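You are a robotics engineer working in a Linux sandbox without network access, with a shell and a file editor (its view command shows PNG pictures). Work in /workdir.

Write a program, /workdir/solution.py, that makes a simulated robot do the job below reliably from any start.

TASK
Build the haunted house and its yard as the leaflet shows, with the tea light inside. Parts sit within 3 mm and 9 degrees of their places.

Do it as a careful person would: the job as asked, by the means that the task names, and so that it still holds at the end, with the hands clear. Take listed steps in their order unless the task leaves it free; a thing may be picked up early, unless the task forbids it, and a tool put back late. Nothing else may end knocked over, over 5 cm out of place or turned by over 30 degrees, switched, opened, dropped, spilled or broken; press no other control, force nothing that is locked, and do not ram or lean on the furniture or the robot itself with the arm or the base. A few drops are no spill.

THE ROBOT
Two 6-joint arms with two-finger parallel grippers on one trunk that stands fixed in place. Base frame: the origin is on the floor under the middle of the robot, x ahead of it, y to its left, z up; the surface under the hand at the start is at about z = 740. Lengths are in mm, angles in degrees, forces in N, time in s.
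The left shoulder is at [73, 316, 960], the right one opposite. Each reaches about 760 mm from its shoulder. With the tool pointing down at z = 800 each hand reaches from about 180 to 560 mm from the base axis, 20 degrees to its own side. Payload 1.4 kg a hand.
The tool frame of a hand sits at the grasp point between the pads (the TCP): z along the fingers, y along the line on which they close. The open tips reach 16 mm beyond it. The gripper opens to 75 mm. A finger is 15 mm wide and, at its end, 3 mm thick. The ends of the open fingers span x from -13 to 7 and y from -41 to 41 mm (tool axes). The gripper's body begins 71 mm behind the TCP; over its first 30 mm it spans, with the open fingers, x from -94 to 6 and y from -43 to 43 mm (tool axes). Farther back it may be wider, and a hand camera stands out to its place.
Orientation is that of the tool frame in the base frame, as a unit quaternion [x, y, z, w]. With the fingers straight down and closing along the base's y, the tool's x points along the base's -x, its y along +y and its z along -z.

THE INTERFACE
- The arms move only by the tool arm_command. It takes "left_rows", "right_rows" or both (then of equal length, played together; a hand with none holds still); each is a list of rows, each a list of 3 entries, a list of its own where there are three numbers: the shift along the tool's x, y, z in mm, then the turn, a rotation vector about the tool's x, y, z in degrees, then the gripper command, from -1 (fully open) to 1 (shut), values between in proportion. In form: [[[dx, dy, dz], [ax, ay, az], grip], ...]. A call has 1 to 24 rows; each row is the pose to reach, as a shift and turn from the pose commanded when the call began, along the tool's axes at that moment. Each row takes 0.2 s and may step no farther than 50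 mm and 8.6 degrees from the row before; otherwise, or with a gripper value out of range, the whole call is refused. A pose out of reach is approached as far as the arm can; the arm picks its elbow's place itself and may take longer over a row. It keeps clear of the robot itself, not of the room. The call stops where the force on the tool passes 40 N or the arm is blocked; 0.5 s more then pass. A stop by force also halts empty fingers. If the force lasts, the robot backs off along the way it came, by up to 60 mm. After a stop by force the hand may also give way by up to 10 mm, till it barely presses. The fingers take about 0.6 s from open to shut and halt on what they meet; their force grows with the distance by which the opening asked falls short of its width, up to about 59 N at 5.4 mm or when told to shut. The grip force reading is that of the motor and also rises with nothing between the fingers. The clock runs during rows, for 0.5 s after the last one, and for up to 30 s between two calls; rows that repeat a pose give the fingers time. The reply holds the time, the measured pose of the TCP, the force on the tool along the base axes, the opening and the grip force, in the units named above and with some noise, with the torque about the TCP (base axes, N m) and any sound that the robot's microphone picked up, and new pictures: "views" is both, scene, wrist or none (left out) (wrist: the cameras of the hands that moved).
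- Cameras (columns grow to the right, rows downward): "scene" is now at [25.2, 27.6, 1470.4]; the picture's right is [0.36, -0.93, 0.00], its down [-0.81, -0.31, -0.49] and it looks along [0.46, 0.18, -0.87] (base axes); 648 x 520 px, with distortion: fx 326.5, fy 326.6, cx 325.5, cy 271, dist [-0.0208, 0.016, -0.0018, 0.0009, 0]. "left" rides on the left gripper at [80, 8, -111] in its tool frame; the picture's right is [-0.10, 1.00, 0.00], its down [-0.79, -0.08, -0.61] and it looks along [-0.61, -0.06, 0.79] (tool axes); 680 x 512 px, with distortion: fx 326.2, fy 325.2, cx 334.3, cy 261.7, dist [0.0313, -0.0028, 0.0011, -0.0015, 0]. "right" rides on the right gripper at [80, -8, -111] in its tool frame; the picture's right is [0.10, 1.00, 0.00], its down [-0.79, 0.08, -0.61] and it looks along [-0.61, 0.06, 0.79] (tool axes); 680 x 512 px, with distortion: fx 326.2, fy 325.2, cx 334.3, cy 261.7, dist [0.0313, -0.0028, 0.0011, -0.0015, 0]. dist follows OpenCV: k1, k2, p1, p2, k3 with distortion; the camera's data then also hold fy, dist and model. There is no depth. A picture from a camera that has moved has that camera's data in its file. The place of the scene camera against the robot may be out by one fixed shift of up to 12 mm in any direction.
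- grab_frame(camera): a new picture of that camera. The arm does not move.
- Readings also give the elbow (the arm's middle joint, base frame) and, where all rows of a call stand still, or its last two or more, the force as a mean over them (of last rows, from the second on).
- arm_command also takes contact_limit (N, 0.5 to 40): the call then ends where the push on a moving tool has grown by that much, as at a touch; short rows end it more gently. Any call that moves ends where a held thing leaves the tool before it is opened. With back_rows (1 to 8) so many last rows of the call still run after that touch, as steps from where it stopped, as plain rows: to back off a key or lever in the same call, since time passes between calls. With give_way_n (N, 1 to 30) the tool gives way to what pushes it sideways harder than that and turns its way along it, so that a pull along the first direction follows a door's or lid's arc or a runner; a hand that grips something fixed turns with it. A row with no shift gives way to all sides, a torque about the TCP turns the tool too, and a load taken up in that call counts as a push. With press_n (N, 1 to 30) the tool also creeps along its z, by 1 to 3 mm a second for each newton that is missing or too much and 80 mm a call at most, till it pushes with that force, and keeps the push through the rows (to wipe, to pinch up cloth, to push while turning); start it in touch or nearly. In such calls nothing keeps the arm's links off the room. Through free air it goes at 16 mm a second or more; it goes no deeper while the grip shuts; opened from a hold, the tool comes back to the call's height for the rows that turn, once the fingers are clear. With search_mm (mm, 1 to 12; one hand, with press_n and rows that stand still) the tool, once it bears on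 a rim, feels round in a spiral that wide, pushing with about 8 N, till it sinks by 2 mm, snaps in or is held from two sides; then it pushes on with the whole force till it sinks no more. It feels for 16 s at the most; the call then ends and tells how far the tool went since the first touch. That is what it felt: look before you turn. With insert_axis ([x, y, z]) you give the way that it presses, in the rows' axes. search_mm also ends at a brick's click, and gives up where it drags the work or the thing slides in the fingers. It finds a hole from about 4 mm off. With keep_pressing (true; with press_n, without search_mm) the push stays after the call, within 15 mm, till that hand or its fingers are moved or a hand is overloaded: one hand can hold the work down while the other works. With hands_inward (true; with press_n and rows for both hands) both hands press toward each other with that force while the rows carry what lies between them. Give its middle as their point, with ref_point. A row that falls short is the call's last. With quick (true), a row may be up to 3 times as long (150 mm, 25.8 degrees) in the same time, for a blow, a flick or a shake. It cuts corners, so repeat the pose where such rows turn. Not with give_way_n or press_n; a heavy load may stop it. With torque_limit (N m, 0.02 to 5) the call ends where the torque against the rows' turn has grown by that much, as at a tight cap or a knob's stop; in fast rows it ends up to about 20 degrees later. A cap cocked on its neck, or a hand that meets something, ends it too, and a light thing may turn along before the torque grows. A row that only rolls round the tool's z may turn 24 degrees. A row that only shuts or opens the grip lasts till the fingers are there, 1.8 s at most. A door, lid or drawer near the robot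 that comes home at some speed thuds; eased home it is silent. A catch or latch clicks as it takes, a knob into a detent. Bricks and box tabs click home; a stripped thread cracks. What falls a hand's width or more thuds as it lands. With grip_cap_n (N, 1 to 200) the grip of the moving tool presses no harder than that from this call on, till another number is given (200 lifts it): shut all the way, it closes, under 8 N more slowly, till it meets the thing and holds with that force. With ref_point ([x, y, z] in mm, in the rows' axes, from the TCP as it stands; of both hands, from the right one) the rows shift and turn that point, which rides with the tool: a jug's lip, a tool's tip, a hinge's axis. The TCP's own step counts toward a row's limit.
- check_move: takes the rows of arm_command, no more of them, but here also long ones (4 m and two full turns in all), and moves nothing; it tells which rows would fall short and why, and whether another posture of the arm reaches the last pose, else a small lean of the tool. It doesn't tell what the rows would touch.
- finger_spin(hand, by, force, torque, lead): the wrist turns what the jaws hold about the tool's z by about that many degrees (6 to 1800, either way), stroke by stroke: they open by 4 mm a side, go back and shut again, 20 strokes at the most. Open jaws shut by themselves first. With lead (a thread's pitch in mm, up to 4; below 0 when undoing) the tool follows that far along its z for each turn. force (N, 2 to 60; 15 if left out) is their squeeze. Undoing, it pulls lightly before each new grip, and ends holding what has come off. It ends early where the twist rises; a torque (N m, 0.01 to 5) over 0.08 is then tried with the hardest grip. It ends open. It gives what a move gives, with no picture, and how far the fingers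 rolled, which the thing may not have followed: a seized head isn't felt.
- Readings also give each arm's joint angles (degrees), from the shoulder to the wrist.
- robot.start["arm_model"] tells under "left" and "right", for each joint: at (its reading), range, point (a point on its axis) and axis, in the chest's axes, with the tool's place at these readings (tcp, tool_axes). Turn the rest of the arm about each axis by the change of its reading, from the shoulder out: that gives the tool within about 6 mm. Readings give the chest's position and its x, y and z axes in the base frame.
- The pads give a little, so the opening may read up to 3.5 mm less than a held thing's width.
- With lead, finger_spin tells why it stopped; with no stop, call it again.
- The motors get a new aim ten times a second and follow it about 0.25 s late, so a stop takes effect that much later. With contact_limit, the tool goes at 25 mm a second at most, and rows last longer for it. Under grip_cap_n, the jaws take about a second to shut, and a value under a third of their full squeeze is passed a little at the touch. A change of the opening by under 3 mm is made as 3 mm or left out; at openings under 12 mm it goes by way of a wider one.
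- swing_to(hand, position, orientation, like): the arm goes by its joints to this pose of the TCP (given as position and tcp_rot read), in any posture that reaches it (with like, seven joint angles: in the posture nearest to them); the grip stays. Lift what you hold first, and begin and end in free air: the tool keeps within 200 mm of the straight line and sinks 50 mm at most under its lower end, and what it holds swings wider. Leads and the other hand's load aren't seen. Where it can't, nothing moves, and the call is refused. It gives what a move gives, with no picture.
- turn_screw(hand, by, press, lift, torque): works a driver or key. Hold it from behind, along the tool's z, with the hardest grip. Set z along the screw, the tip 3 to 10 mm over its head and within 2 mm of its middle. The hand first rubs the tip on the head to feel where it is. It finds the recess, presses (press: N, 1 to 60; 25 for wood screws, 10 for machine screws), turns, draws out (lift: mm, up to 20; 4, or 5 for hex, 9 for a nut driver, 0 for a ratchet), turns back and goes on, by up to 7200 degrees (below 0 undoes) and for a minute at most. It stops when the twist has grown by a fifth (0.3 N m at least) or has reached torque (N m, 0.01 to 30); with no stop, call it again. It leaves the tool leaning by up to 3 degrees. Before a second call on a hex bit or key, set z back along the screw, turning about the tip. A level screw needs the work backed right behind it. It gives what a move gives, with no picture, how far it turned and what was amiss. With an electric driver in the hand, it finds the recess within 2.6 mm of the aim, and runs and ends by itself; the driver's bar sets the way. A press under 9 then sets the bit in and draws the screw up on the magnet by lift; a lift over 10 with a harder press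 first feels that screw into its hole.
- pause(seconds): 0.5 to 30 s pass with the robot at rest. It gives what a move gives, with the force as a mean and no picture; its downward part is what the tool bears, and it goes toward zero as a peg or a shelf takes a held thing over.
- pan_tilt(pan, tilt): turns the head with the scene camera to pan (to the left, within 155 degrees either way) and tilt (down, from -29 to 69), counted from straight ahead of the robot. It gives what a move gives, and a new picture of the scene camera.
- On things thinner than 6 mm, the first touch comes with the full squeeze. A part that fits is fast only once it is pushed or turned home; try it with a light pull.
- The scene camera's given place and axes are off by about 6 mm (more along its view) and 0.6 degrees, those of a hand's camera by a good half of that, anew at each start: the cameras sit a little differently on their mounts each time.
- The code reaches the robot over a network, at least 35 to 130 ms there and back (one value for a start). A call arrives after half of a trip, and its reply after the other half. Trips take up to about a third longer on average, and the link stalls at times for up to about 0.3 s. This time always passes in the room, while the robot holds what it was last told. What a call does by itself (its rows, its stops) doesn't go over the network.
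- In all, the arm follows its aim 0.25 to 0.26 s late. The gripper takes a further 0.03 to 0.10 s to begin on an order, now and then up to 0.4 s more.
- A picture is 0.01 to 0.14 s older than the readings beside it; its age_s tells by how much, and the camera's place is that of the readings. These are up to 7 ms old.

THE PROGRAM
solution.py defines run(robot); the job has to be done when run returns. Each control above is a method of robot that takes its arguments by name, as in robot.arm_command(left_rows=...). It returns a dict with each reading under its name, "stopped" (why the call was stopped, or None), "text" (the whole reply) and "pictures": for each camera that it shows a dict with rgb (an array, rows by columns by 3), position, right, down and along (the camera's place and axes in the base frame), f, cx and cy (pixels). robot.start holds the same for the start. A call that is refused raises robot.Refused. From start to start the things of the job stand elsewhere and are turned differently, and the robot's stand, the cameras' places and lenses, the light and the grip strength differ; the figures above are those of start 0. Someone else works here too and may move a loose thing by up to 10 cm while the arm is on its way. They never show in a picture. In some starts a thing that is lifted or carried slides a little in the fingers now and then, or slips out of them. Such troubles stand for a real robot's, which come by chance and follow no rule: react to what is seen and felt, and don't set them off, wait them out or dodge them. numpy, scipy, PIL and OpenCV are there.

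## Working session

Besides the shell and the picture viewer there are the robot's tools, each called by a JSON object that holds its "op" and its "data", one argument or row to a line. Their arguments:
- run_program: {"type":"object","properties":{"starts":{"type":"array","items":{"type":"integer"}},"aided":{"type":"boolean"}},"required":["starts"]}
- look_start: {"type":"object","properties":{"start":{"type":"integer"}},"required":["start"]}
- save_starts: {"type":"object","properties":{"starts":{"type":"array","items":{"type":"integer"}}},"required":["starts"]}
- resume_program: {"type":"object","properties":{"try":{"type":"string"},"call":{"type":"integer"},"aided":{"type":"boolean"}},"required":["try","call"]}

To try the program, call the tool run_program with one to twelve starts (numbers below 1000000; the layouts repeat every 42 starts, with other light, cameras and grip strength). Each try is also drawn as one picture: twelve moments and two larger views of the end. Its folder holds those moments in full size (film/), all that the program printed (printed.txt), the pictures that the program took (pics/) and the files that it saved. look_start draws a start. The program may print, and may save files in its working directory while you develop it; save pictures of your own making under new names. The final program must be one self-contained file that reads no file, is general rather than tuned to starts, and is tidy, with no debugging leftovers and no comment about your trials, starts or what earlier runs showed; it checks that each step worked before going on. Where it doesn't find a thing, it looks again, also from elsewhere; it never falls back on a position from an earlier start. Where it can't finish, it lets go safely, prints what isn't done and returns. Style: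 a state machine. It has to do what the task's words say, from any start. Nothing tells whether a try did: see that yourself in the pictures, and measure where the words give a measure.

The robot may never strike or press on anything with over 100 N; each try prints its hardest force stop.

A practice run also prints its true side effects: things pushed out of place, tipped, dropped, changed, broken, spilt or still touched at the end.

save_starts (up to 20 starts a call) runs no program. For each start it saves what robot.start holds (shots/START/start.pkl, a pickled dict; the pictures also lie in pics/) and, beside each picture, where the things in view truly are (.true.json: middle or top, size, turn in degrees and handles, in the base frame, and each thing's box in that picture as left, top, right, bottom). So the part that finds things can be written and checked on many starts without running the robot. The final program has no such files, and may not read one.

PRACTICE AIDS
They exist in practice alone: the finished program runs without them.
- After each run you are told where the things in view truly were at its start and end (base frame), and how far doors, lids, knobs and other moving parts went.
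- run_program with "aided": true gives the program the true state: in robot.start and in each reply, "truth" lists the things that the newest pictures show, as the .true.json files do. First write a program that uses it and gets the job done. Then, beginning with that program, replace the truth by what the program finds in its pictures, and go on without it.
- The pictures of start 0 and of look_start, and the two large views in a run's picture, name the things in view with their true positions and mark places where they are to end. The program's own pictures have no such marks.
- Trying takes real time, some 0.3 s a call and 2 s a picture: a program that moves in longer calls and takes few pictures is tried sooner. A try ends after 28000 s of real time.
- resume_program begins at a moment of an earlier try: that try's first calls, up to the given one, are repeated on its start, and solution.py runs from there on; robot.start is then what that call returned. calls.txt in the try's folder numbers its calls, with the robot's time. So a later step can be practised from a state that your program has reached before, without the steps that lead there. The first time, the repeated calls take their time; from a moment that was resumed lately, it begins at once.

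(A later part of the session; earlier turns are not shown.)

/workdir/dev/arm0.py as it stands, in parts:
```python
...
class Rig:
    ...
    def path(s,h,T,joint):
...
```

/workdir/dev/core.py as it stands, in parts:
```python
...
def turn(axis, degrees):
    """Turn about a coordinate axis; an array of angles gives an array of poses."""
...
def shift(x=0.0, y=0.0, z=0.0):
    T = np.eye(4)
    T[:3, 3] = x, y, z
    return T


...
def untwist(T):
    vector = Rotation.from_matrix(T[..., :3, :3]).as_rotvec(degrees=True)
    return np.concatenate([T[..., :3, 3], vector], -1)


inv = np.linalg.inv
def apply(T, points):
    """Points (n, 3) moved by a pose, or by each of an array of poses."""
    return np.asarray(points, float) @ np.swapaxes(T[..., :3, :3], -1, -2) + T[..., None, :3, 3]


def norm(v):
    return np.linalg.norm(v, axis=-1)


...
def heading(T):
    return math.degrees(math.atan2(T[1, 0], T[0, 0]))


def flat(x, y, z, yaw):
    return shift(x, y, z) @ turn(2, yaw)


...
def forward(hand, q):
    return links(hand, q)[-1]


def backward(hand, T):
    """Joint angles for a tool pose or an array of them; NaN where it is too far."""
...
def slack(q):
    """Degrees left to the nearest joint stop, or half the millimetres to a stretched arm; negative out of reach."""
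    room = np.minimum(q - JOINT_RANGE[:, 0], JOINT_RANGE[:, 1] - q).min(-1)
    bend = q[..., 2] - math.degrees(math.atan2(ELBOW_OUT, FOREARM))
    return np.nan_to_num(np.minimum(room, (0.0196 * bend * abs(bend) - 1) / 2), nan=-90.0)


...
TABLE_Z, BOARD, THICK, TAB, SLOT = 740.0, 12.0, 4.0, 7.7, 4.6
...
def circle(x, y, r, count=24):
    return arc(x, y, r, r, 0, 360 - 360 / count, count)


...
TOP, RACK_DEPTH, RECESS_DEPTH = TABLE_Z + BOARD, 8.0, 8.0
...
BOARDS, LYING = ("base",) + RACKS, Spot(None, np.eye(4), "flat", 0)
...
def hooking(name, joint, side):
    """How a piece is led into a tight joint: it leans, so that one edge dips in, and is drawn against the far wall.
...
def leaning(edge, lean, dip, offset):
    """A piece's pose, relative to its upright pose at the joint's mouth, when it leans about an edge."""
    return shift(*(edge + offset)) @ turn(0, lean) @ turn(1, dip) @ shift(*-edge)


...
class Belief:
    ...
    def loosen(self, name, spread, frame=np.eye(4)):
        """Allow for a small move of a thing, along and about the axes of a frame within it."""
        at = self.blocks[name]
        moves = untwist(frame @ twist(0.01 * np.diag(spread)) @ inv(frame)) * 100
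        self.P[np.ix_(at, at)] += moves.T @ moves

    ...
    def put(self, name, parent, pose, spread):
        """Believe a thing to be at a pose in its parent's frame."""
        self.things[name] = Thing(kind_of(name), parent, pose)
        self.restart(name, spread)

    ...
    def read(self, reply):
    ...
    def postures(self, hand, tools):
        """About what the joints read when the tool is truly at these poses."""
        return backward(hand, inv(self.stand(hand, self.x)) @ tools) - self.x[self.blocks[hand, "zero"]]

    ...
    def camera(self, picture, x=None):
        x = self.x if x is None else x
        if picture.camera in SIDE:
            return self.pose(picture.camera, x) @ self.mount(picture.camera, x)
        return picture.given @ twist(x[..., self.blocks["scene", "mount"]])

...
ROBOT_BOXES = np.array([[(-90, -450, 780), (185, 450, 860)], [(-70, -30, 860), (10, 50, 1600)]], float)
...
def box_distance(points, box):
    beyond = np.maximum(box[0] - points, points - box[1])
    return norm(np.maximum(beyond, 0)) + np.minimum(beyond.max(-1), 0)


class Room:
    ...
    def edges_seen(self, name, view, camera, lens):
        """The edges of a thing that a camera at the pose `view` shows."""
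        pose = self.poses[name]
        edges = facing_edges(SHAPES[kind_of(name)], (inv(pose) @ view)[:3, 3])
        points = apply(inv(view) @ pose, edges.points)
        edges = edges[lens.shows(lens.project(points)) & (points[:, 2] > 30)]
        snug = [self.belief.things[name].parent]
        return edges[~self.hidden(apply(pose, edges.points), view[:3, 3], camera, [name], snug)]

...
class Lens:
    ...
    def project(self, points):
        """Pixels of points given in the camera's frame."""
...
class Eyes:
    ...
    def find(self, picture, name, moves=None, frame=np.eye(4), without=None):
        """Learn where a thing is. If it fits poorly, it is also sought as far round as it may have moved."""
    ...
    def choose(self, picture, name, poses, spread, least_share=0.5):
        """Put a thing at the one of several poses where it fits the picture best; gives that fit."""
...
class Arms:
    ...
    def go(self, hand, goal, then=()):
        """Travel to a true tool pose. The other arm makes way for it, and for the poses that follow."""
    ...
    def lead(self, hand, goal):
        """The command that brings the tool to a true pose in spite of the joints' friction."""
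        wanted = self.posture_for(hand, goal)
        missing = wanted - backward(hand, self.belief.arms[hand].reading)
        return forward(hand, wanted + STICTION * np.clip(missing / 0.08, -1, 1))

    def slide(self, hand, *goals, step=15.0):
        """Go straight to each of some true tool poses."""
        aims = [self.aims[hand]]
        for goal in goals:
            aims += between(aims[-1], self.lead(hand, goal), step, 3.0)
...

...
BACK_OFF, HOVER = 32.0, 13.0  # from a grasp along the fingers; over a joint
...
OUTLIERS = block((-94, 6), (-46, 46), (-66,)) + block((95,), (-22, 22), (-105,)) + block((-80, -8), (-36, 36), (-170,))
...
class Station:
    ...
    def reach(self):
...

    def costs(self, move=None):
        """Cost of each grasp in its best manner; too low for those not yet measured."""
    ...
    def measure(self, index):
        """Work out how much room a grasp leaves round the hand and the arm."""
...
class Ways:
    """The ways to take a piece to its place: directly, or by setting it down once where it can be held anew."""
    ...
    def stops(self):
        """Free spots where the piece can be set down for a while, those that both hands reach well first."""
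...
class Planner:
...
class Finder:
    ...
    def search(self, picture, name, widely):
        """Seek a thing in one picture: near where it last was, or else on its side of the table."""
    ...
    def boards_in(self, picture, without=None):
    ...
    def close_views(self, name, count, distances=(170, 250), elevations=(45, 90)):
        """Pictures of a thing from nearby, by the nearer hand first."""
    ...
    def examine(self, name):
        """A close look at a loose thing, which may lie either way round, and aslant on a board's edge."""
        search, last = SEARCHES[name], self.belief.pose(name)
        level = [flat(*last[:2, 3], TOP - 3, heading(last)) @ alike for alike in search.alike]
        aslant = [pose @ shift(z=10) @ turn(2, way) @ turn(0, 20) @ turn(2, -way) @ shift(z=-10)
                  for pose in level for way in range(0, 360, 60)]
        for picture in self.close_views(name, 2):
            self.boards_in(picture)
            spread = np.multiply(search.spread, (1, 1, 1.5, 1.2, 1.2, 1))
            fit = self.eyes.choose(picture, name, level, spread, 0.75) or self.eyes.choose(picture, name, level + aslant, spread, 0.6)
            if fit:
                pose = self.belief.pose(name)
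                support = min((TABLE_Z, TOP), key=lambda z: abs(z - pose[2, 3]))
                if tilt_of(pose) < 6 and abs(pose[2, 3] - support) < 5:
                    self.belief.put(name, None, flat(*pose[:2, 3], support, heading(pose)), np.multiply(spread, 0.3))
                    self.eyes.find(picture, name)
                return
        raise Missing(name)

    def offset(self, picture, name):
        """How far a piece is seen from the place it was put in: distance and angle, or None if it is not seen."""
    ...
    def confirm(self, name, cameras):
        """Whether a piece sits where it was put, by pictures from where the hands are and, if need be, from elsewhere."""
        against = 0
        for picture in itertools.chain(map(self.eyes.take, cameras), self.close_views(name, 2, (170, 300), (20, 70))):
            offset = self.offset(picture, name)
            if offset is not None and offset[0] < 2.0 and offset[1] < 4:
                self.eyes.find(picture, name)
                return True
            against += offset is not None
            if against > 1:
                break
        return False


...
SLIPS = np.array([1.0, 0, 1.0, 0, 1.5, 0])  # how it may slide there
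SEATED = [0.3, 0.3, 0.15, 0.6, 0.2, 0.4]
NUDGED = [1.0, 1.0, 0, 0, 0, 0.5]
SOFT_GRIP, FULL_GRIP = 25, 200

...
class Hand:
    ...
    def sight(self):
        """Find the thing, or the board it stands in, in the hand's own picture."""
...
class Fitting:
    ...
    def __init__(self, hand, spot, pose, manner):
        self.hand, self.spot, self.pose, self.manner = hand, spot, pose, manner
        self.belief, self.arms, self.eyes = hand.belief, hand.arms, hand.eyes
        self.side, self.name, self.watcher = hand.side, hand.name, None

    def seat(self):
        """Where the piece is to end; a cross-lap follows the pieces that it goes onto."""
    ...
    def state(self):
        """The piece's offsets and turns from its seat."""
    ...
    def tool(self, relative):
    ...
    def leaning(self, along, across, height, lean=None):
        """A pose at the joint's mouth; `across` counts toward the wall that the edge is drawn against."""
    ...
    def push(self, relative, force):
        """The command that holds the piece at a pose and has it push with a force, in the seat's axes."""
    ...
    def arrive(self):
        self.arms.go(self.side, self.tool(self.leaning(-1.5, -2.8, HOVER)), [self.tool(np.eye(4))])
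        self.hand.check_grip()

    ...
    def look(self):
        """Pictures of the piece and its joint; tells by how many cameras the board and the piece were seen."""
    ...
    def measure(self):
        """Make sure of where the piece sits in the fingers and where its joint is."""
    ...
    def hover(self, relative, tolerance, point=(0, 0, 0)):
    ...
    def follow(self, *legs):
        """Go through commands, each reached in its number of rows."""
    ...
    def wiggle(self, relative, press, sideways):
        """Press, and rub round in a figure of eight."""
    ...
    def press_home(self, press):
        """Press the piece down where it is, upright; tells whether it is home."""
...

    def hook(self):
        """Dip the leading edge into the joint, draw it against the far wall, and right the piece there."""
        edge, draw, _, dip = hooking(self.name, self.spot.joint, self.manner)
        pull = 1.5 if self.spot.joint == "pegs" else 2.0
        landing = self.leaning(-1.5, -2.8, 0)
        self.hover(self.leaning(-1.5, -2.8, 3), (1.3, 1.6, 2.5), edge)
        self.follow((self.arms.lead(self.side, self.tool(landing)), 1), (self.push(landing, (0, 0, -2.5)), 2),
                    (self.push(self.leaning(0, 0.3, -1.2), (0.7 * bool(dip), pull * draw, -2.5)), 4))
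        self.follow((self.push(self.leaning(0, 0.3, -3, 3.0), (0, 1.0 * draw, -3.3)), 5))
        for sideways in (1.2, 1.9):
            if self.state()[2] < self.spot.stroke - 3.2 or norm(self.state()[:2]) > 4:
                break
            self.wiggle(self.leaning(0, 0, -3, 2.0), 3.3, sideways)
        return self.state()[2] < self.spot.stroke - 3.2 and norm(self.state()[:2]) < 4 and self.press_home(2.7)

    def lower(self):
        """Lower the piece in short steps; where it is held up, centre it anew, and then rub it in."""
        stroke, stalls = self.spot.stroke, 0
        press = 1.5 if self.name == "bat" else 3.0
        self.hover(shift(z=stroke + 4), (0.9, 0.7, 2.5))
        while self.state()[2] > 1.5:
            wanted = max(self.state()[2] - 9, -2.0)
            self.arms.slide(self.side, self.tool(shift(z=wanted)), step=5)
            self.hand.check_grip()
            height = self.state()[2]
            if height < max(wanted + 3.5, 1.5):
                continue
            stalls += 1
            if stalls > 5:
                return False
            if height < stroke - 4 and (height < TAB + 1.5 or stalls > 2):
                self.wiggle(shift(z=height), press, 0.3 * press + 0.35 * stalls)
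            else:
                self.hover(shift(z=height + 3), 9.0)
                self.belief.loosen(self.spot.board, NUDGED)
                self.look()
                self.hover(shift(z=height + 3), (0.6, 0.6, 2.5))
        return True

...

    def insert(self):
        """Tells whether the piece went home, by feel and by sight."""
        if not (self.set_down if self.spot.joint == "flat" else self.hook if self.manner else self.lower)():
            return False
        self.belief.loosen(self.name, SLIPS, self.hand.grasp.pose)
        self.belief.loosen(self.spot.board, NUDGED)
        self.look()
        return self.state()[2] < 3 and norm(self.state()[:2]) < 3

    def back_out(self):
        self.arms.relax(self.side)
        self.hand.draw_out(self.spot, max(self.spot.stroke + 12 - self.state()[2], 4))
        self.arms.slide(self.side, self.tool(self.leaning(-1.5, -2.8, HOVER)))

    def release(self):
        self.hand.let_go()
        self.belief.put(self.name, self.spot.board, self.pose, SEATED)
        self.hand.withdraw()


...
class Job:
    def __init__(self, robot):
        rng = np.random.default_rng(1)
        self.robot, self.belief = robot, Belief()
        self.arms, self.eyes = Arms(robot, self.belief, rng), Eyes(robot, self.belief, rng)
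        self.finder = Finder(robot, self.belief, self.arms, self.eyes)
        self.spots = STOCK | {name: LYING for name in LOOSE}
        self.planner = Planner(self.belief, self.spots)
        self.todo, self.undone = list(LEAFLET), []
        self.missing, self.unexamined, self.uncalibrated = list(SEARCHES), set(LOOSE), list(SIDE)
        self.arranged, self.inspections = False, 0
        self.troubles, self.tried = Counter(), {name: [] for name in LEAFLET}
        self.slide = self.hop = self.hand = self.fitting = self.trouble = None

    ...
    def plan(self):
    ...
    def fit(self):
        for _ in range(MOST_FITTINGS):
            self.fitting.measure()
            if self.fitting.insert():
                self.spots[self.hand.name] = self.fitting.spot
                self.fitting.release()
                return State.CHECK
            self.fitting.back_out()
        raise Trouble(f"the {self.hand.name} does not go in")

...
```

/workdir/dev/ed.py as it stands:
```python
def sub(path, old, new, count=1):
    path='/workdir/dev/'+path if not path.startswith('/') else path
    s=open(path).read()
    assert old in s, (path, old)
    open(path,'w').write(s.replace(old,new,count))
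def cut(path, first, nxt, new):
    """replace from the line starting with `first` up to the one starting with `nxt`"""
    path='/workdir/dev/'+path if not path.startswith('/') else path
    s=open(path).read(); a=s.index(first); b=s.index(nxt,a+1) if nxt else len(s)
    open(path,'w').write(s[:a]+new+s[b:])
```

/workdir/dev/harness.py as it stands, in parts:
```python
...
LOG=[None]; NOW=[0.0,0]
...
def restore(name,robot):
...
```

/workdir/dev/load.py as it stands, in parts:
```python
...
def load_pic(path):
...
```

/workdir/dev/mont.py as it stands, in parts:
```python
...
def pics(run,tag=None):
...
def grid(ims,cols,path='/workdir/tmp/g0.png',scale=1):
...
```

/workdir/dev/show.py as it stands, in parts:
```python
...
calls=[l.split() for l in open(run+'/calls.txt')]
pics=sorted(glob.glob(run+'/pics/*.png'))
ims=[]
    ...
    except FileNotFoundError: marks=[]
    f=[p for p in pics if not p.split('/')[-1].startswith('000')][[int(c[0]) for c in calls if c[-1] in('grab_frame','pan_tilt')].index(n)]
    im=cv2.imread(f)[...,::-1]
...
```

```bash
cd /workdir/dev; python - <<'E'
from ed import *
f='src/70_skills.py'
sub(f,'''NUDGED = [1.0, 1.0, 0, 0, 0, 0.5]
''','''NUDGED = np.array([1.0, 1.0, 0, 0, 0, 0.5])
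LANDINGS = [(-1.5, -3.3), (-1.5, -5.0), (-0.3, -3.3), (-3.0, -4.5), (-1.5, -1.8), (-0.5, -6.0)]  # along, across
''')
sub(f,'''        self.side, self.name, self.watcher = hand.side, hand.name, None
''','''        self.side, self.name, self.watcher = hand.side, hand.name, None
        self.landing = LANDINGS[0]
''')
sub(f,"self.arms.go(self.side, self.tool(self.leaning(-1.5, -2.8, HOVER))","self.arms.go(self.side, self.tool(self.leaning(*self.landing, HOVER))")
sub(f,"self.arms.slide(self.side, self.tool(self.leaning(-1.5, -2.8, HOVER)))","self.arms.slide(self.side, self.tool(self.leaning(*self.landing, HOVER)))")
cut(f,'    def hook(self):','    def lower(self):','''    def hook(self):
        """Dip the leading edge into the joint, draw it against the far wall, and right the piece there."""
        edge, draw, _, dip = hooking(self.name, self.spot.joint, self.manner)
        pull = np.array([0.6 * bool(dip), {"slot": 1.7, "pegs": 1.4, "recess": 0.8}[self.spot.joint] * draw, 0])
        self.hover(self.leaning(*self.landing, 3), (1.3, 1.3, 2.5), edge)
        landed = self.arms.lead(self.side, self.tool(self.leaning(*self.landing, -4)))
        self.follow((landed, 2), (landed, 1), (self.push(self.leaning(0, 0.3, -1.2), pull - (0, 0, 2.7)), 5))
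        hooked = self.state()[2]
        self.follow((self.push(self.leaning(0, 0.3, -3, 3.0), pull * (0.8, 0.5, 0) - (0, 0, 3.3)), 5))

        def sunk():
            return self.state()[2] < max(self.spot.stroke - 3.2, hooked - 2.8)

        for sideways in (1.2, 1.9):
            if sunk() or norm(self.state()[:2]) > 4.5:
                break
            self.wiggle(self.leaning(0, 0, -3, 2.0), 3.3, sideways)
        return sunk() and self.press_home(2.7)

''')
cut(f,'    def insert(self):','    def back_out(self):','''    def insert(self, attempt):
        """Tells whether the piece went home, by feel and by sight."""
        self.landing = LANDINGS[attempt % len(LANDINGS)]
        home = (self.set_down if self.spot.joint == "flat" else self.hook if self.manner else self.lower)()
        self.belief.loosen(self.spot.board, NUDGED * np.clip(norm(self.state()[:2]), 1, 3))
        if not home:
            return False
        self.belief.loosen(self.name, SLIPS, self.hand.grasp.pose)
        self.look()
        return self.state()[2] < 3 and norm(self.state()[:2]) < (8 if self.spot.joint == "flat" else 3.5)

''')
sub(f,'''        self.belief.put(self.name, self.spot.board, self.pose, SEATED)
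''','''        if self.spot.joint == "flat":
            pose = inv(self.belief.pose(self.spot.board)) @ self.belief.pose(self.name)
            self.belief.put(self.name, self.spot.board, flat(*pose[:2, 3], 0, heading(pose)), LAID)
        else:
            self.belief.put(self.name, self.spot.board, self.pose, SEATED)
''')
sub(f,"SEATED = [0.3, 0.3, 0.15, 0.6, 0.2, 0.4]","SEATED, LAID = [0.3, 0.3, 0.15, 0.6, 0.2, 0.4], [1.5, 1.5, 0.3, 0.3, 0.3, 1.5]")
f='src/80_job.py'
sub(f,'''            if self.fitting.insert():
''','''            self.attempts[self.hand.name, self.fitting.spot] += 1
            if self.fitting.insert(self.attempts[self.hand.name, self.fitting.spot] - 1):
''')
sub(f,"self.troubles, self.tried = Counter(), {","self.troubles, self.attempts, self.tried = Counter(), Counter(), {")
f='src/65_finding.py'
sub(f,"offset[0] < 2.0 and offset[1] < 4:","offset[0] < 2.9 and offset[1] < 6:")
sub(f,"level = [flat(*last[:2, 3], TOP - 3, heading(last)) @ alike for alike in search.alike]","level = [flat(*last[:2, 3], TOP + 0.5, heading(last)) @ alike for alike in search.alike]")
sub(f,"""        for picture in self.close_views(name, 2):
            self.boards_in(picture)
            spread""","""        lower = [shift(z=-BOARD) @ pose for pose in level]
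        for picture in self.close_views(name, 2):
            self.boards_in(picture)
            spread""")
sub(f,"self.eyes.choose(picture, name, level + aslant, spread, 0.6)","self.eyes.choose(picture, name, level + lower + aslant, spread, 0.6)")
f='src/35_room.py'
sub(f,"""        snug = [self.belief.things[name].parent]
""","""        snug = [self.belief.things[name].parent, *BOARDS]
""")
E
./build.sh; cat > why.py <<'E'
"""why.py K name... : why a piece has no way"""
from plan import *
import core
def explain(J,name):
    W=Ways(Room(J.belief),J.spots,name)
    for tag,sts in (('src',W.source),('goal',W.goal)):
        for s in sts:
            tools=s.tools; sl=slack(s.room.belief.postures(s.hand,tools)).min(2).max(1); tr=box_distance(apply(tools,OUTLIERS),ROBOT_BOXES[0]).min((2,3)).max(1)
            ok=np.flatnonzero(np.isfinite(s.reach.min(1)))
            for i in ok: s.measure(i)
            good=np.flatnonzero(np.isfinite(s.costs()))
            p=(s.board@s.pose)[:3,3]
            print(f'   {name} {tag} {s.hand[0]} at {p[0]:.0f},{p[1]:.0f},{heading(s.board@s.pose):.0f} bestslack {sl.max():.0f} n(slack) {(sl>2).sum()} reach {len(ok)} good {good.tolist()[:14]}')
    st=list(W.stops()); print('   stops',len(st))
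_nh=Planner.next_hop
def nh(self,name,tried,aside=False):
    try: return _nh(self,name,tried,aside)
    except Trouble:
        class J: belief=self.belief; spots=self.spots
        explain(J,name); raise
Planner.next_hop=nh
if 'noslide' in sys.argv: Planner.arrangement=lambda *a:None
for a in sys.argv[1:]:
    if a.isdigit(): plan(int(a))
E
(python why.py 1 17 22 noslide > ../tmp/w1.txt 2>&1 &); python why.py 27 23 21 2 > ../tmp/w2.txt 2>&1; cat ../tmp/w1.txt ../tmp/w2.txt | grep -v 'n(slack) 0 '
```

```text
   window gable src l at 413,225,-91 bestslack 43 n(slack) 46 reach 46 good [6, 8, 9, 10, 11, 12, 13, 14, 15, 16, 17, 18, 19, 20]
   window gable src r at 413,225,-91 bestslack 48 n(slack) 7 reach 7 good [25, 53, 55]
   window gable goal l at 476,48,-93 bestslack 40 n(slack) 29 reach 29 good []
   window gable goal r at 476,48,-93 bestslack 40 n(slack) 10 reach 10 good []
   window gable goal l at 476,48,87 bestslack 40 n(slack) 29 reach 29 good []
   window gable goal r at 476,48,87 bestslack 40 n(slack) 10 reach 10 good []
   stops 12
   ridge src l at 190,350,89 bestslack 39 n(slack) 41 reach 0 good []
   ridge src r at 190,350,89 bestslack 47 n(slack) 7 reach 0 good []
   ridge goal l at 424,50,177 bestslack 64 n(slack) 16 reach 16 good [19, 21, 23, 25, 27, 29, 47, 49, 51, 53, 55, 57, 59]
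   ridge goal r at 424,50,177 bestslack 47 n(slack) 12 reach 12 good [19, 21, 23, 25, 27, 29, 49, 51, 53, 55, 57, 59]
   stops 2
   bat src l at 188,216,-91 bestslack 39 n(slack) 42 reach 0 good []
   bat src r at 188,216,-91 bestslack 70 n(slack) 13 reach 0 good []
   bat goal l at 372,53,-93 bestslack 48 n(slack) 29 reach 29 good [0, 2, 3, 4, 5, 6, 7, 8, 9, 10, 11, 12, 13, 14]
   bat goal r at 372,53,-93 bestslack 53 n(slack) 14 reach 14 good [17, 19, 21, 23, 25, 27, 29, 47, 49, 51, 53, 55, 57, 59]
   bat goal l at 372,53,87 bestslack 48 n(slack) 29 reach 29 good [15, 17, 18, 19, 20, 21, 22, 23, 24, 25, 26, 27, 29, 43]
   bat goal r at 372,53,87 bestslack 53 n(slack) 14 reach 14 good [0, 2, 4, 6, 8, 10, 12, 30, 32, 34, 36, 38, 40, 42]
   stops 18
 1 base 390,17,-93 front 162 cpu 0+5 FAIL:wgable FAIL:ridge stop:lrboard9 FAIL:bat
   window gable src l at 471,275,-91 bestslack 36 n(slack) 45 reach 46 good [6, 7, 8, 9, 10, 11, 12, 13, 14, 15, 16, 17, 18, 19]
   window gable src r at 471,275,-91 bestslack 7 n(slack) 2 reach 2 good []
   window gable goal l at 529,107,-87 bestslack 33 n(slack) 26 reach 26 good []
   window gable goal r at 529,107,-87 bestslack 21 n(slack) 4 reach 4 good []
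   window gable goal l at 529,107,93 bestslack 33 n(slack) 26 reach 26 good []
   window gable goal r at 529,107,93 bestslack 21 n(slack) 4 reach 4 good []
   stops 12
   forked tree src l at 388,404,-91 bestslack 51 n(slack) 66 reach 66 good [9, 10, 11, 12, 13, 14, 15, 16, 17, 19, 39, 40, 41, 42]
   forked tree goal l at 506,-3,-87 bestslack 45 n(slack) 19 reach 19 good []
   forked tree goal r at 506,-3,-87 bestslack 35 n(slack) 30 reach 30 good []
   forked tree goal l at 506,-3,93 bestslack 45 n(slack) 21 reach 21 good []
   forked tree goal r at 506,-3,93 bestslack 35 n(slack) 27 reach 27 good []
   stops 18
17 base 447,68,-87 front 220 cpu 0+8 FAIL:wgable stop:ridge10 FAIL:ftree stop:pumpk5
   stops 12
   door gable src l at 602,496,-91 bestslack 7 n(slack) 9 reach 12 good []
   door gable goal l at 536,197,-92 bestslack 9 n(slack) 15 reach 15 good [5, 7, 9, 11, 34, 36, 38, 39, 40, 41, 43, 45]
   door gable goal l at 536,197,88 bestslack 9 n(slack) 15 reach 15 good [18, 20, 22, 24, 44, 46, 48, 49, 50, 51, 53, 55]
   stops 6
   forked tree src l at 517,490,-91 bestslack 43 n(slack) 48 reach 51 good [12, 14, 15, 16, 17, 19, 42, 44, 45, 46, 47, 48, 49, 72]
   forked tree goal r at 587,86,-92 bestslack 8 n(slack) 3 reach 3 good []
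   forked tree goal r at 587,86,88 bestslack 8 n(slack) 3 reach 3 good []
   stops 16
   left fence src l at 584,-48,-88 bestslack 17 n(slack) 3 reach 3 good []
   left fence src r at 584,-48,-88 bestslack 13 n(slack) 8 reach 8 good [20]
   left fence goal l at 442,235,-92 bestslack 40 n(slack) 23 reach 23 good [4, 6, 7, 8, 9, 10, 11, 12, 13, 14, 15, 16, 17, 18]
   left fence goal r at 442,235,-92 bestslack 29 n(slack) 3 reach 3 good [25]
   left fence goal l at 442,235,88 bestslack 40 n(slack) 23 reach 23 good [9, 10, 11, 12, 13, 14, 15, 16, 17, 18, 19, 20, 21, 22]
   left fence goal r at 442,235,88 bestslack 29 n(slack) 3 reach 3 good [4]
   stops 6
22 base 535,162,-92 front 337 cpu 0+10 stop:tlight9 FAIL:wgable FAIL:dgable stop:ridge11 stop:lrboard9 FAIL:ftree stop:pumpk6 lgrave=7 FAIL:lfence
   ridge src l at 215,389,90 bestslack 40 n(slack) 42 reach 1 good []
   ridge src r at 215,389,90 bestslack 23 n(slack) 4 reach 0 good []
   ridge goal l at 432,94,170 bestslack 56 n(slack) 16 reach 16 good [17, 19, 21, 23, 25, 27, 29, 47, 49, 51, 53, 55, 57, 59]
   ridge goal r at 432,94,170 bestslack 34 n(slack) 11 reach 11 good [23, 25, 27, 29, 50, 51, 53, 55, 57, 59]
   stops 2
   bat src l at 215,255,-90 bestslack 39 n(slack) 43 reach 0 good []
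   bat src r at 215,255,-90 bestslack 67 n(slack) 11 reach 0 good []
   bat goal l at 380,103,-100 bestslack 35 n(slack) 36 reach 36 good [0, 2, 3, 4, 5, 6, 7, 8, 9, 10, 11, 12, 13, 14]
   bat goal r at 380,103,-100 bestslack 59 n(slack) 11 reach 11 good [21, 23, 25, 27, 29, 49, 51, 53, 55, 57, 59]
   bat goal l at 380,103,80 bestslack 35 n(slack) 36 reach 36 good [13, 14, 15, 16, 17, 18, 19, 20, 21, 22, 23, 24, 25, 26]
   bat goal r at 380,103,80 bestslack 59 n(slack) 11 reach 11 good [0, 2, 4, 6, 8, 10, 30, 32, 34, 36, 38]
   stops 20
27 base 394,65,-90 front 180 cpu 41+3 base(0,0,-10;4) stop:wgable7 FAIL:ridge FAIL:bat
   tea light src r at 186,-355,0 bestslack 38 n(slack) 36 reach 4 good []
   tea light goal l at 264,-23,94 bestslack 61 n(slack) 37 reach 19 good [3, 5, 7, 9, 13, 15, 23, 25, 31, 33, 35, 40, 41, 43]
   tea light goal r at 264,-23,94 bestslack 54 n(slack) 37 reach 20 good [0, 2, 4, 6, 10, 11, 13, 15, 21, 23, 25, 31, 33, 35]
   tea light goal l at 264,-23,139 bestslack 63 n(slack) 35 reach 20 good [3, 5, 13, 15, 20, 21, 23, 25, 30, 31, 33, 35, 40, 42]
   tea light goal r at 264,-23,139 bestslack 54 n(slack) 39 reach 22 good [0, 1, 3, 5, 11, 13, 15, 21, 23, 25, 33, 35, 43, 45]
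   tea light goal l at 264,-23,-176 bestslack 56 n(slack) 37 reach 19 good [1, 3, 5, 10, 11, 13, 15, 20, 21, 22, 23, 30, 32, 34]
   tea light goal r at 264,-23,-176 bestslack 54 n(slack) 37 reach 20 good [1, 3, 5, 13, 15, 23, 25, 27, 33, 35, 37, 39, 44, 46]
   tea light goal l at 264,-23,-131 bestslack 56 n(slack) 35 reach 20 good [0, 1, 3, 5, 10, 12, 14, 16, 20, 22, 24, 26, 34, 36]
   tea light goal r at 264,-23,-131 bestslack 57 n(slack) 39 reach 22 good [3, 5, 13, 15, 17, 19, 24, 25, 26, 27, 28, 29, 34, 36]
   tea light goal l at 264,-23,-86 bestslack 61 n(slack) 37 reach 19 good [0, 2, 4, 6, 14, 16, 24, 26, 34, 36, 38, 44, 46, 48]
   tea light goal r at 264,-23,-86 bestslack 54 n(slack) 37 reach 20 good [3, 5, 7, 9, 14, 16, 18, 19, 24, 26, 28, 34, 36, 38]
   tea light goal l at 264,-23,-41 bestslack 63 n(slack) 35 reach 20 good [4, 6, 14, 16, 24, 26, 28, 29, 34, 36, 38, 39, 43, 45]
   tea light goal r at 264,-23,-41 bestslack 54 n(slack) 39 reach 22 good [4, 6, 8, 9, 14, 16, 18, 24, 26, 28, 34, 36, 40, 42]
   tea light goal l at 264,-23,4 bestslack 56 n(slack) 37 reach 19 good [4, 6, 8, 14, 16, 18, 19, 26, 27, 28, 29, 33, 35, 37]
   tea light goal r at 264,-23,4 bestslack 54 n(slack) 37 reach 20 good [4, 6, 8, 14, 16, 22, 24, 26, 30, 32, 34, 36, 40, 41]
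   tea light goal l at 264,-23,49 bestslack 56 n(slack) 35 reach 20 good [4, 6, 8, 9, 13, 15, 17, 19, 23, 25, 27, 29, 33, 35]
   tea light goal r at 264,-23,49 bestslack 57 n(slack) 39 reach 22 good [4, 6, 10, 12, 14, 16, 20, 21, 22, 23, 24, 25, 30, 31]
   stops 40
   ridge src l at 215,339,90 bestslack 40 n(slack) 43 reach 0 good []
   ridge src r at 215,339,90 bestslack 46 n(slack) 7 reach 0 good []
   ridge goal l at 274,-22,4 bestslack 47 n(slack) 37 reach 25 good [4, 6, 8, 9, 10, 11, 12, 13, 14, 15, 16, 17, 18, 34]
   ridge goal r at 274,-22,4 bestslack 51 n(slack) 24 reach 17 good [4, 6, 8, 9, 10, 12, 14, 16, 18, 34, 36, 38, 40, 42]
   stops 2
   bat src l at 215,205,-90 bestslack 43 n(slack) 41 reach 0 good []
   bat src r at 215,205,-90 bestslack 70 n(slack) 13 reach 0 good []
   bat goal l at 325,-19,94 bestslack 61 n(slack) 16 reach 16 good [15, 17, 19, 21, 23, 25, 27, 29, 45, 47, 49, 51, 53, 55]
   bat goal r at 325,-19,94 bestslack 52 n(slack) 20 reach 20 good [0, 2, 4, 5, 6, 7, 8, 9, 10, 12, 14, 16, 30, 32]
   bat goal l at 325,-19,-86 bestslack 61 n(slack) 16 reach 16 good [0, 2, 4, 6, 8, 10, 12, 14, 30, 32, 34, 36, 38, 40]
   bat goal r at 325,-19,-86 bestslack 52 n(slack) 20 reach 20 good [15, 17, 19, 21, 23, 25, 27, 29, 43, 45, 47, 49, 50, 51]
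   stops 20
23 base 303,15,94 front 190 cpu 27+7 FAIL:tlight FAIL:ridge FAIL:bat
   ridge src l at 274,507,88 bestslack 52 n(slack) 29 reach 30 good [6, 8, 10, 12, 14, 16, 18, 36, 38, 40, 42, 44, 46, 48]
   ridge goal l at 432,217,171 bestslack 58 n(slack) 17 reach 17 good [15, 17, 19, 21, 23, 25, 27, 29, 45, 47, 49, 51, 53, 55]
   stops 2
21 base 455,167,-89 front 240 cpu 39+5 base(-60,20,-10;3) FAIL:ridge stop:pumpk5 stop:ghost5
   right roof board goal l at 407,161,-80 bestslack 27 n(slack) 4 reach 4 good [0, 2, 18, 20]
   right roof board goal r at 407,161,-80 bestslack 64 n(slack) 11 reach 11 good [7, 9, 11, 13, 15, 18, 20, 22, 24, 26]
   stops 16
 2 base 486,149,-90 front 263 cpu 53+4 base(-120,0,10;3) FAIL:rrboard stop:pumpk5 stop:ghost6
```

```bash
cd /workdir/dev; python show.py 016_start1 3:120,130,420 5 7 9 11 14 plain=1; grep -n "itself\|trunk\|would meet" -r ../runs/0*/printed.txt | cut -c1-220 | sort -u -t: -k3 | head -8
```

```text
../runs/016_start55/printed.txt:2:243 fit: the left arm stopped: row 19 (row 19: the arm would meet the other arm; short by 24.0 mm and 4.0 degrees)
../runs/008_start6/printed.txt:1:left hand out of reach, approached as far as the arm can row 13 (row 13: the arm would meet the robot's body; short by 10.0 mm and 6.0 degrees)
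```

View /workdir/tmp/g0.png

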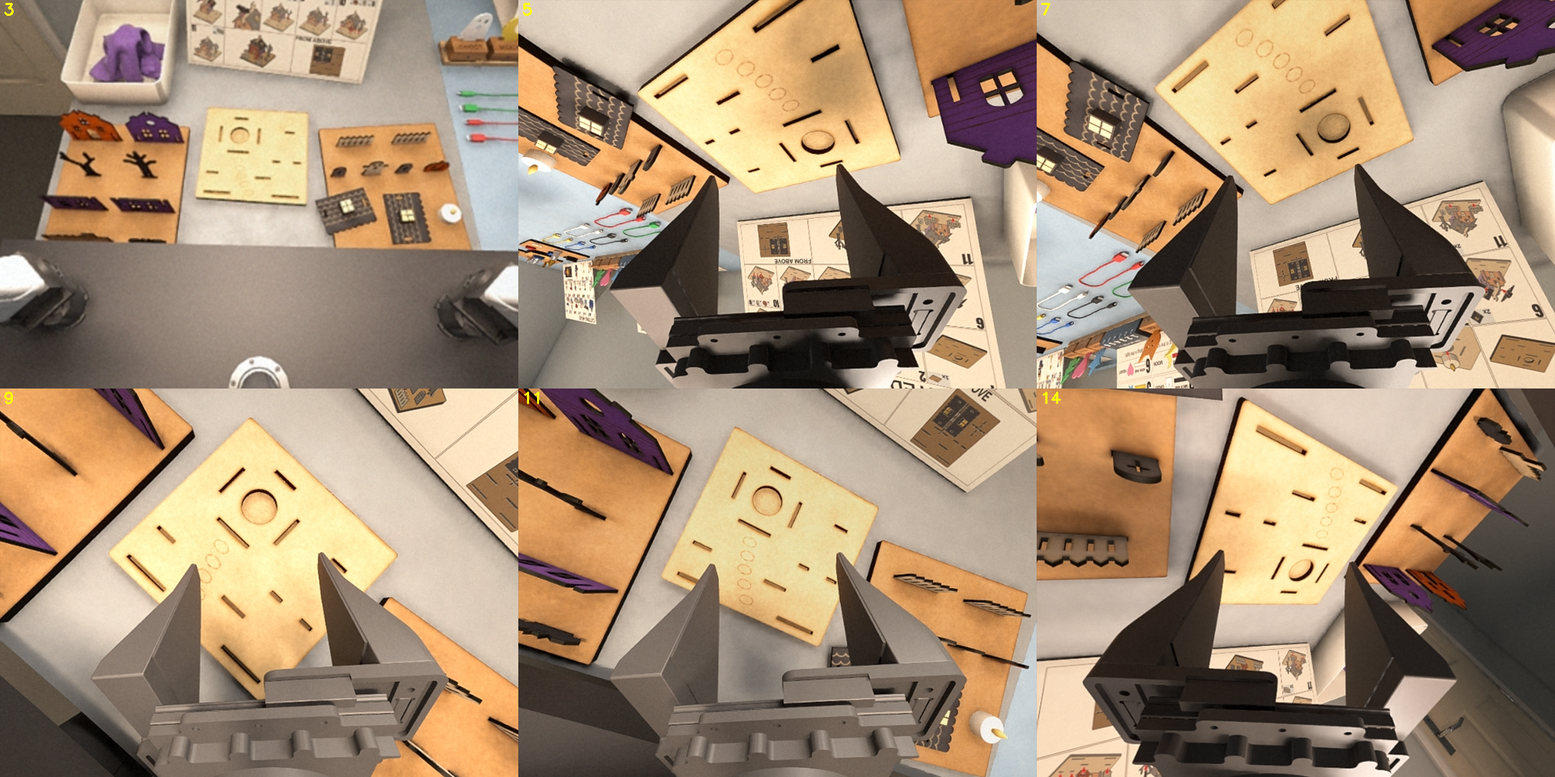

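```bash
cd /workdir/dev; cat > runs.py <<'E'
from harness import *
import harness
harness.LOG[0]=open('/dev/null','w')
class Run:
    def __init__(s,pat):
        s.dir=sorted(glob.glob(f'/workdir/runs/{pat}'))[-1]; s.calls={c[0]:c for c in pickle.load(open(s.dir+'/calls.pkl','rb'))}
        s.grabs=[n for n,c in s.calls.items() if c[1] in('grab_frame','pan_tilt')]
        s.pics=[p for p in sorted(glob.glob(s.dir+'/pics/*.png')) if not p.split('/')[-1].startswith('000')]
        s.cks=sorted(int(p[-8:-4]) for p in glob.glob(s.dir+'/ck_*.pkl'))
    def job(s,n,after=False):
        k=min([c for c in s.cks if c>=n]) if after else max([c for c in s.cks if c<=n] or s.cks[:1])
        class R: n=0; Refused=Exception
        return restore(f'{s.dir}/ck_{k:04d}.pkl',R())[0]
    def pic(s,n): return load_pic(s.pics[s.grabs.index(n)])
    def at(s,n,after=False):
        J=s.job(n,after); J.belief.read(s.calls[n][3]); p=s.pic(n); d=os.getcwd(); os.chdir('/tmp')
        J.eyes.find(p,'base',BOARD_MOVES); os.chdir(d); return J,p,J.belief.camera(p)
def line(im,p,cam,pts,col,k=1):
    P=np.concatenate([np.linspace(a,b,60) for a,b in zip(pts,pts[1:])]); c=apply(inv(cam),P); px=p.project(c)
    for (u,v),z in zip(px,c[:,2]):
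        if z>20 and 0<=u<p.size[0] and 0<=v<p.size[1]: cv2.circle(im,(int(u*k),int(v*k)),1,col,-1)
E
cat > m20.py <<'E'
from runs import *
r=Run('016_start1'); ims=[]
for n in (3,9,11,22,26,28):
    J,p,cam=r.at(n); im=np.uint8(np.clip(p.rgb*(1.0 if n==3 else 1.3),0,255))
    line(im,p,cam,[(185,-450,860),(185,450,860)],(255,0,0)); line(im,p,cam,[(185,-450,780),(185,450,780)],(0,255,0))
    line(im,p,cam,[(560,-150,740),(560,250,740)],(0,0,255))
    ims.append(cv2.resize(im,(680,512)))
grid(ims,3,scale=0.8)
E
python m20.py
```

```text
(no output)
```

View /workdir/tmp/g0.png

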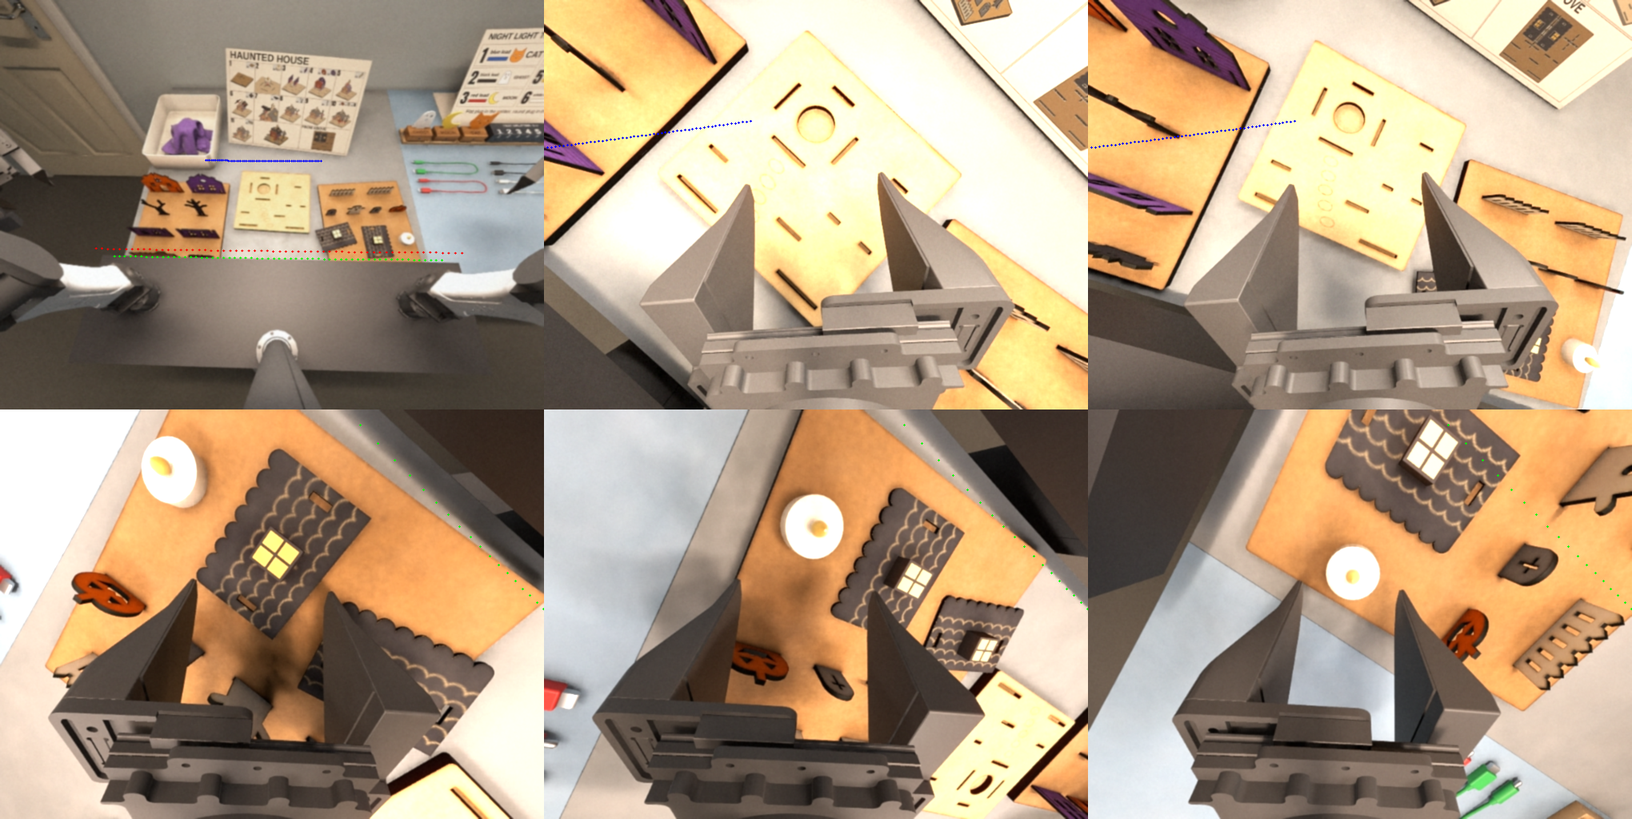

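```bash
cd /workdir/dev; python - <<'E'
from ed import *
sub('runs.py',"J.belief.read(s.calls[n][3]); p=","[J.belief.read(s.calls[i][3]) for i in range(max(1,n-8),n+1)]; p=")
E
cat > m20.py <<'E'
from runs import *
r=Run('016_start1'); ims=[]
for n in (3,9,11,14,26,28):
    J,p,cam=r.at(n); im=np.uint8(np.clip(255*(p.rgb/255)**0.55,0,255))
    for (x,z),c in (((160,890),(255,0,0)),((160,860),(0,255,0)),((160,800),(0,0,255))): line(im,p,cam,[(x,y,z) for y in range(-450,451,300)],c)
    ims.append(cv2.resize(im,(680,512))); print(n,cam[:3,3])
grid(ims,3,scale=0.8)
E
python m20.py
```

```text
3 [  18.      1.08 1470.99]
9 [ 344.74  -18.17 1020.78]
11 [ 306.85   44.4  1082.82]
14 [ 267.04 -179.51  978.75]
26 [ 270.83 -423.23  936.03]
28 [ 229.95 -340.09  954.12]
```

View /workdir/tmp/g0.png

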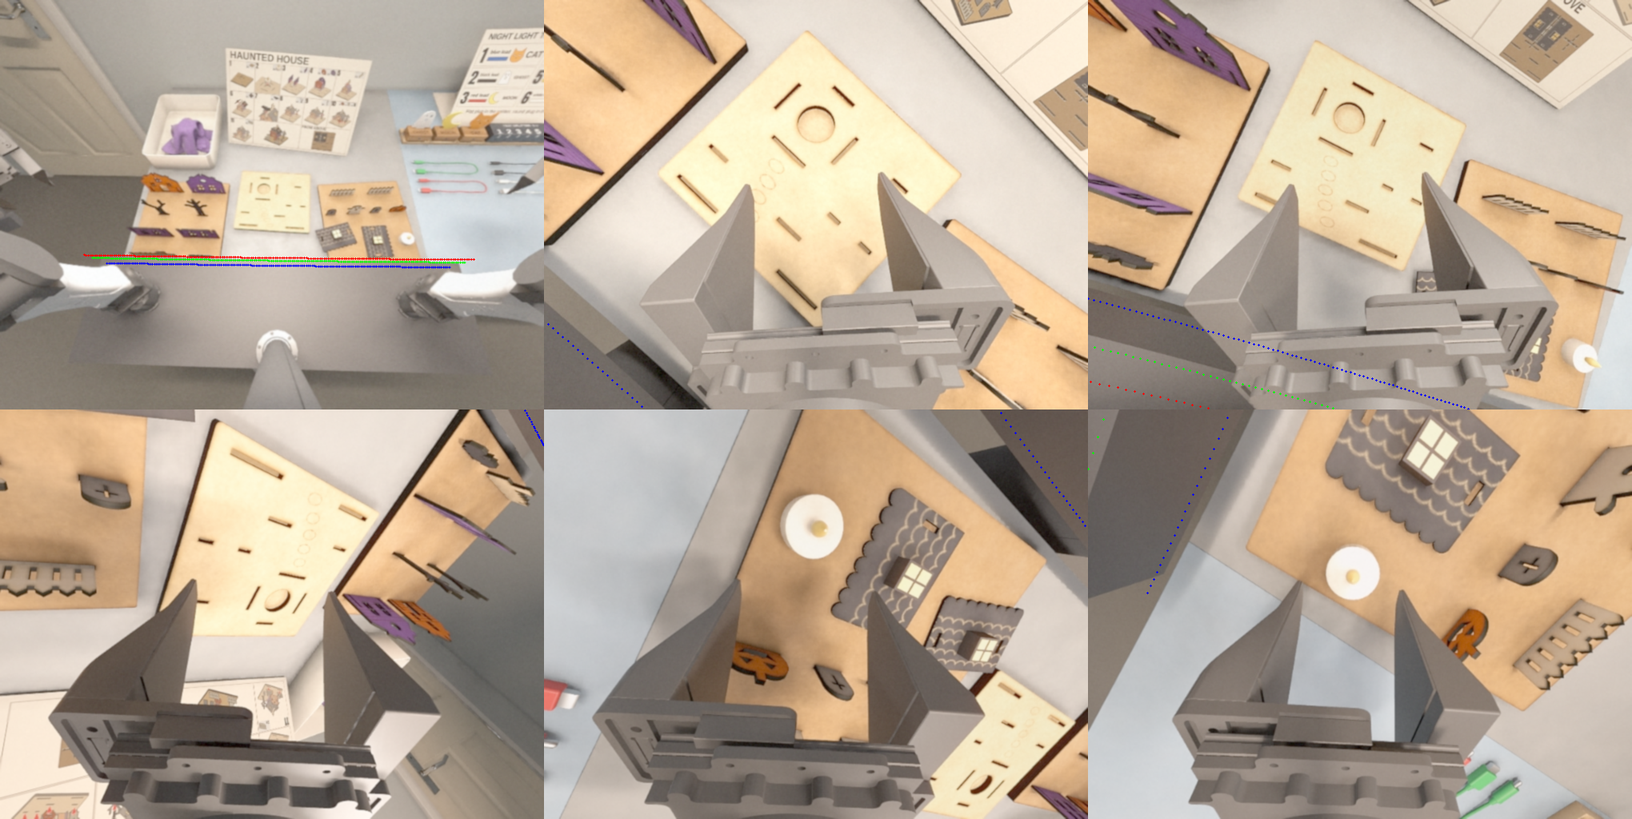

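```bash
cd /workdir/dev; cat > m20.py <<'E'
from runs import *
r=Run('016_start1'); ims=[]
for n,ys in ((3,(-100,100)),(9,(-150,150)),(11,(-50,250)),(26,(-420,-150)),(28,(-460,-250))):
    J,p,cam=r.at(n); im=np.uint8(np.clip(255*(p.rgb/255)**0.45,0,255))
    if n==3: X,Y=np.meshgrid(np.linspace(130,200,420),np.linspace(*ys,200)); P=np.stack([X,Y,X*0+850],-1); lab=[(v,(v-130)*6) for v in range(130,200,10)]
    else: Z,Y=np.meshgrid(np.linspace(750,890,420),np.linspace(*ys,200)); P=np.stack([Z*0+160,Y,Z],-1); lab=[(v,(v-750)*3) for v in range(760,890,20)]
    uv=p.project(apply(inv(cam),P.reshape(-1,3))).reshape(200,420,2).astype(np.float32); o=cv2.remap(im,uv[...,0],uv[...,1],cv2.INTER_CUBIC)
    for v,u in lab: o[:8,u]=(255,0,0); cv2.putText(o,str(v),(u-12,20),0,0.4,(255,255,0))
    ims.append(o)
grid(ims,3,scale=1)
E
python m20.py
```

```text
(no output)
```

View /workdir/tmp/g0.png

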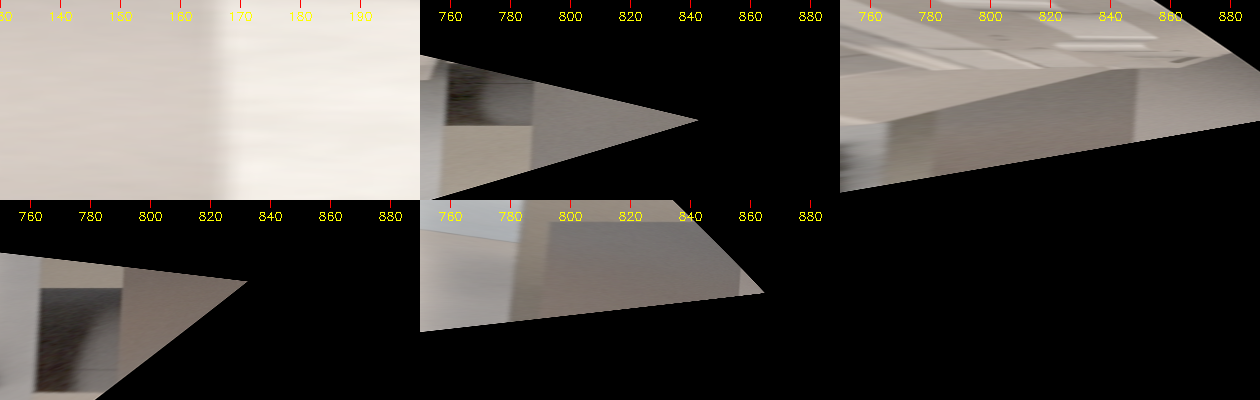

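```bash
cd /workdir; cat > solution.py <<'E'
import sys; sys.path.insert(0,'/workdir/dev')
from harness import *
def run(robot):
    k=int(os.getcwd().split('start')[-1]); rng=np.random.default_rng(k)
    B=Belief(); B.read(robot.start); out=[]
    def rows(h,poses): return [[d[:3].tolist(),d[3:].tolist(),-0.0+0.44] for d in untwist(inv(B.arms[h].reading)@np.array(poses))]
    def way(h,T,n=6):
        q0,q1=B.arms[h].joints,backward(h,T); return list(forward(h,q0+np.linspace(0,1,n+1)[1:,None]*(q1-q0)))
    t0=time.time()
    while len(out)<150 and time.time()-t0<150:
        if k==0:
            h='left'; T=shift(265,rng.uniform(120,420),rng.uniform(765,810))@turn(2,rng.choice([0,90,-90,90,-90])+rng.normal(0,5))@turn(1,rng.uniform(-40,40))@DOWN
            P=[shift(x=-6*i)@T for i in range(18)]
            if slack(backward(h,np.array(P))).min()<1: continue
            P=way(h,shift(z=90)@T,5)+[T]+P; kw={'left_rows':rows(h,P)}; info={h:P}
        else:
            T={h:shift(rng.uniform(300,480),40+SIDE[h]*rng.uniform(90,130),rng.uniform(800,960))@turn(2,rng.uniform(-180,180))@turn(1,rng.uniform(-50,50))@turn(2,rng.uniform(-180,180))@DOWN for h in SIDE}
            P={h:[shift(y=-SIDE[h]*8*i)@T[h] for i in range(18)] for h in SIDE}
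            if min(slack(backward(h,np.array(P[h]))).min() for h in SIDE)<1: continue
            info={h:way(h,T[h])+P[h] for h in SIDE}; kw={h+'_rows':rows(h,info[h]) for h in SIDE}
        try: r=robot.check_move(**kw)
        except robot.Refused as e: r={'text':'refused '+str(e)}
        out.append((info,r['text']))
        if len(out)==1: print({a:b for a,b in r.items() if a!='pictures'})
    pickle.dump(out,open('probe.pkl','wb'))
E
```

```text
(no output)
```

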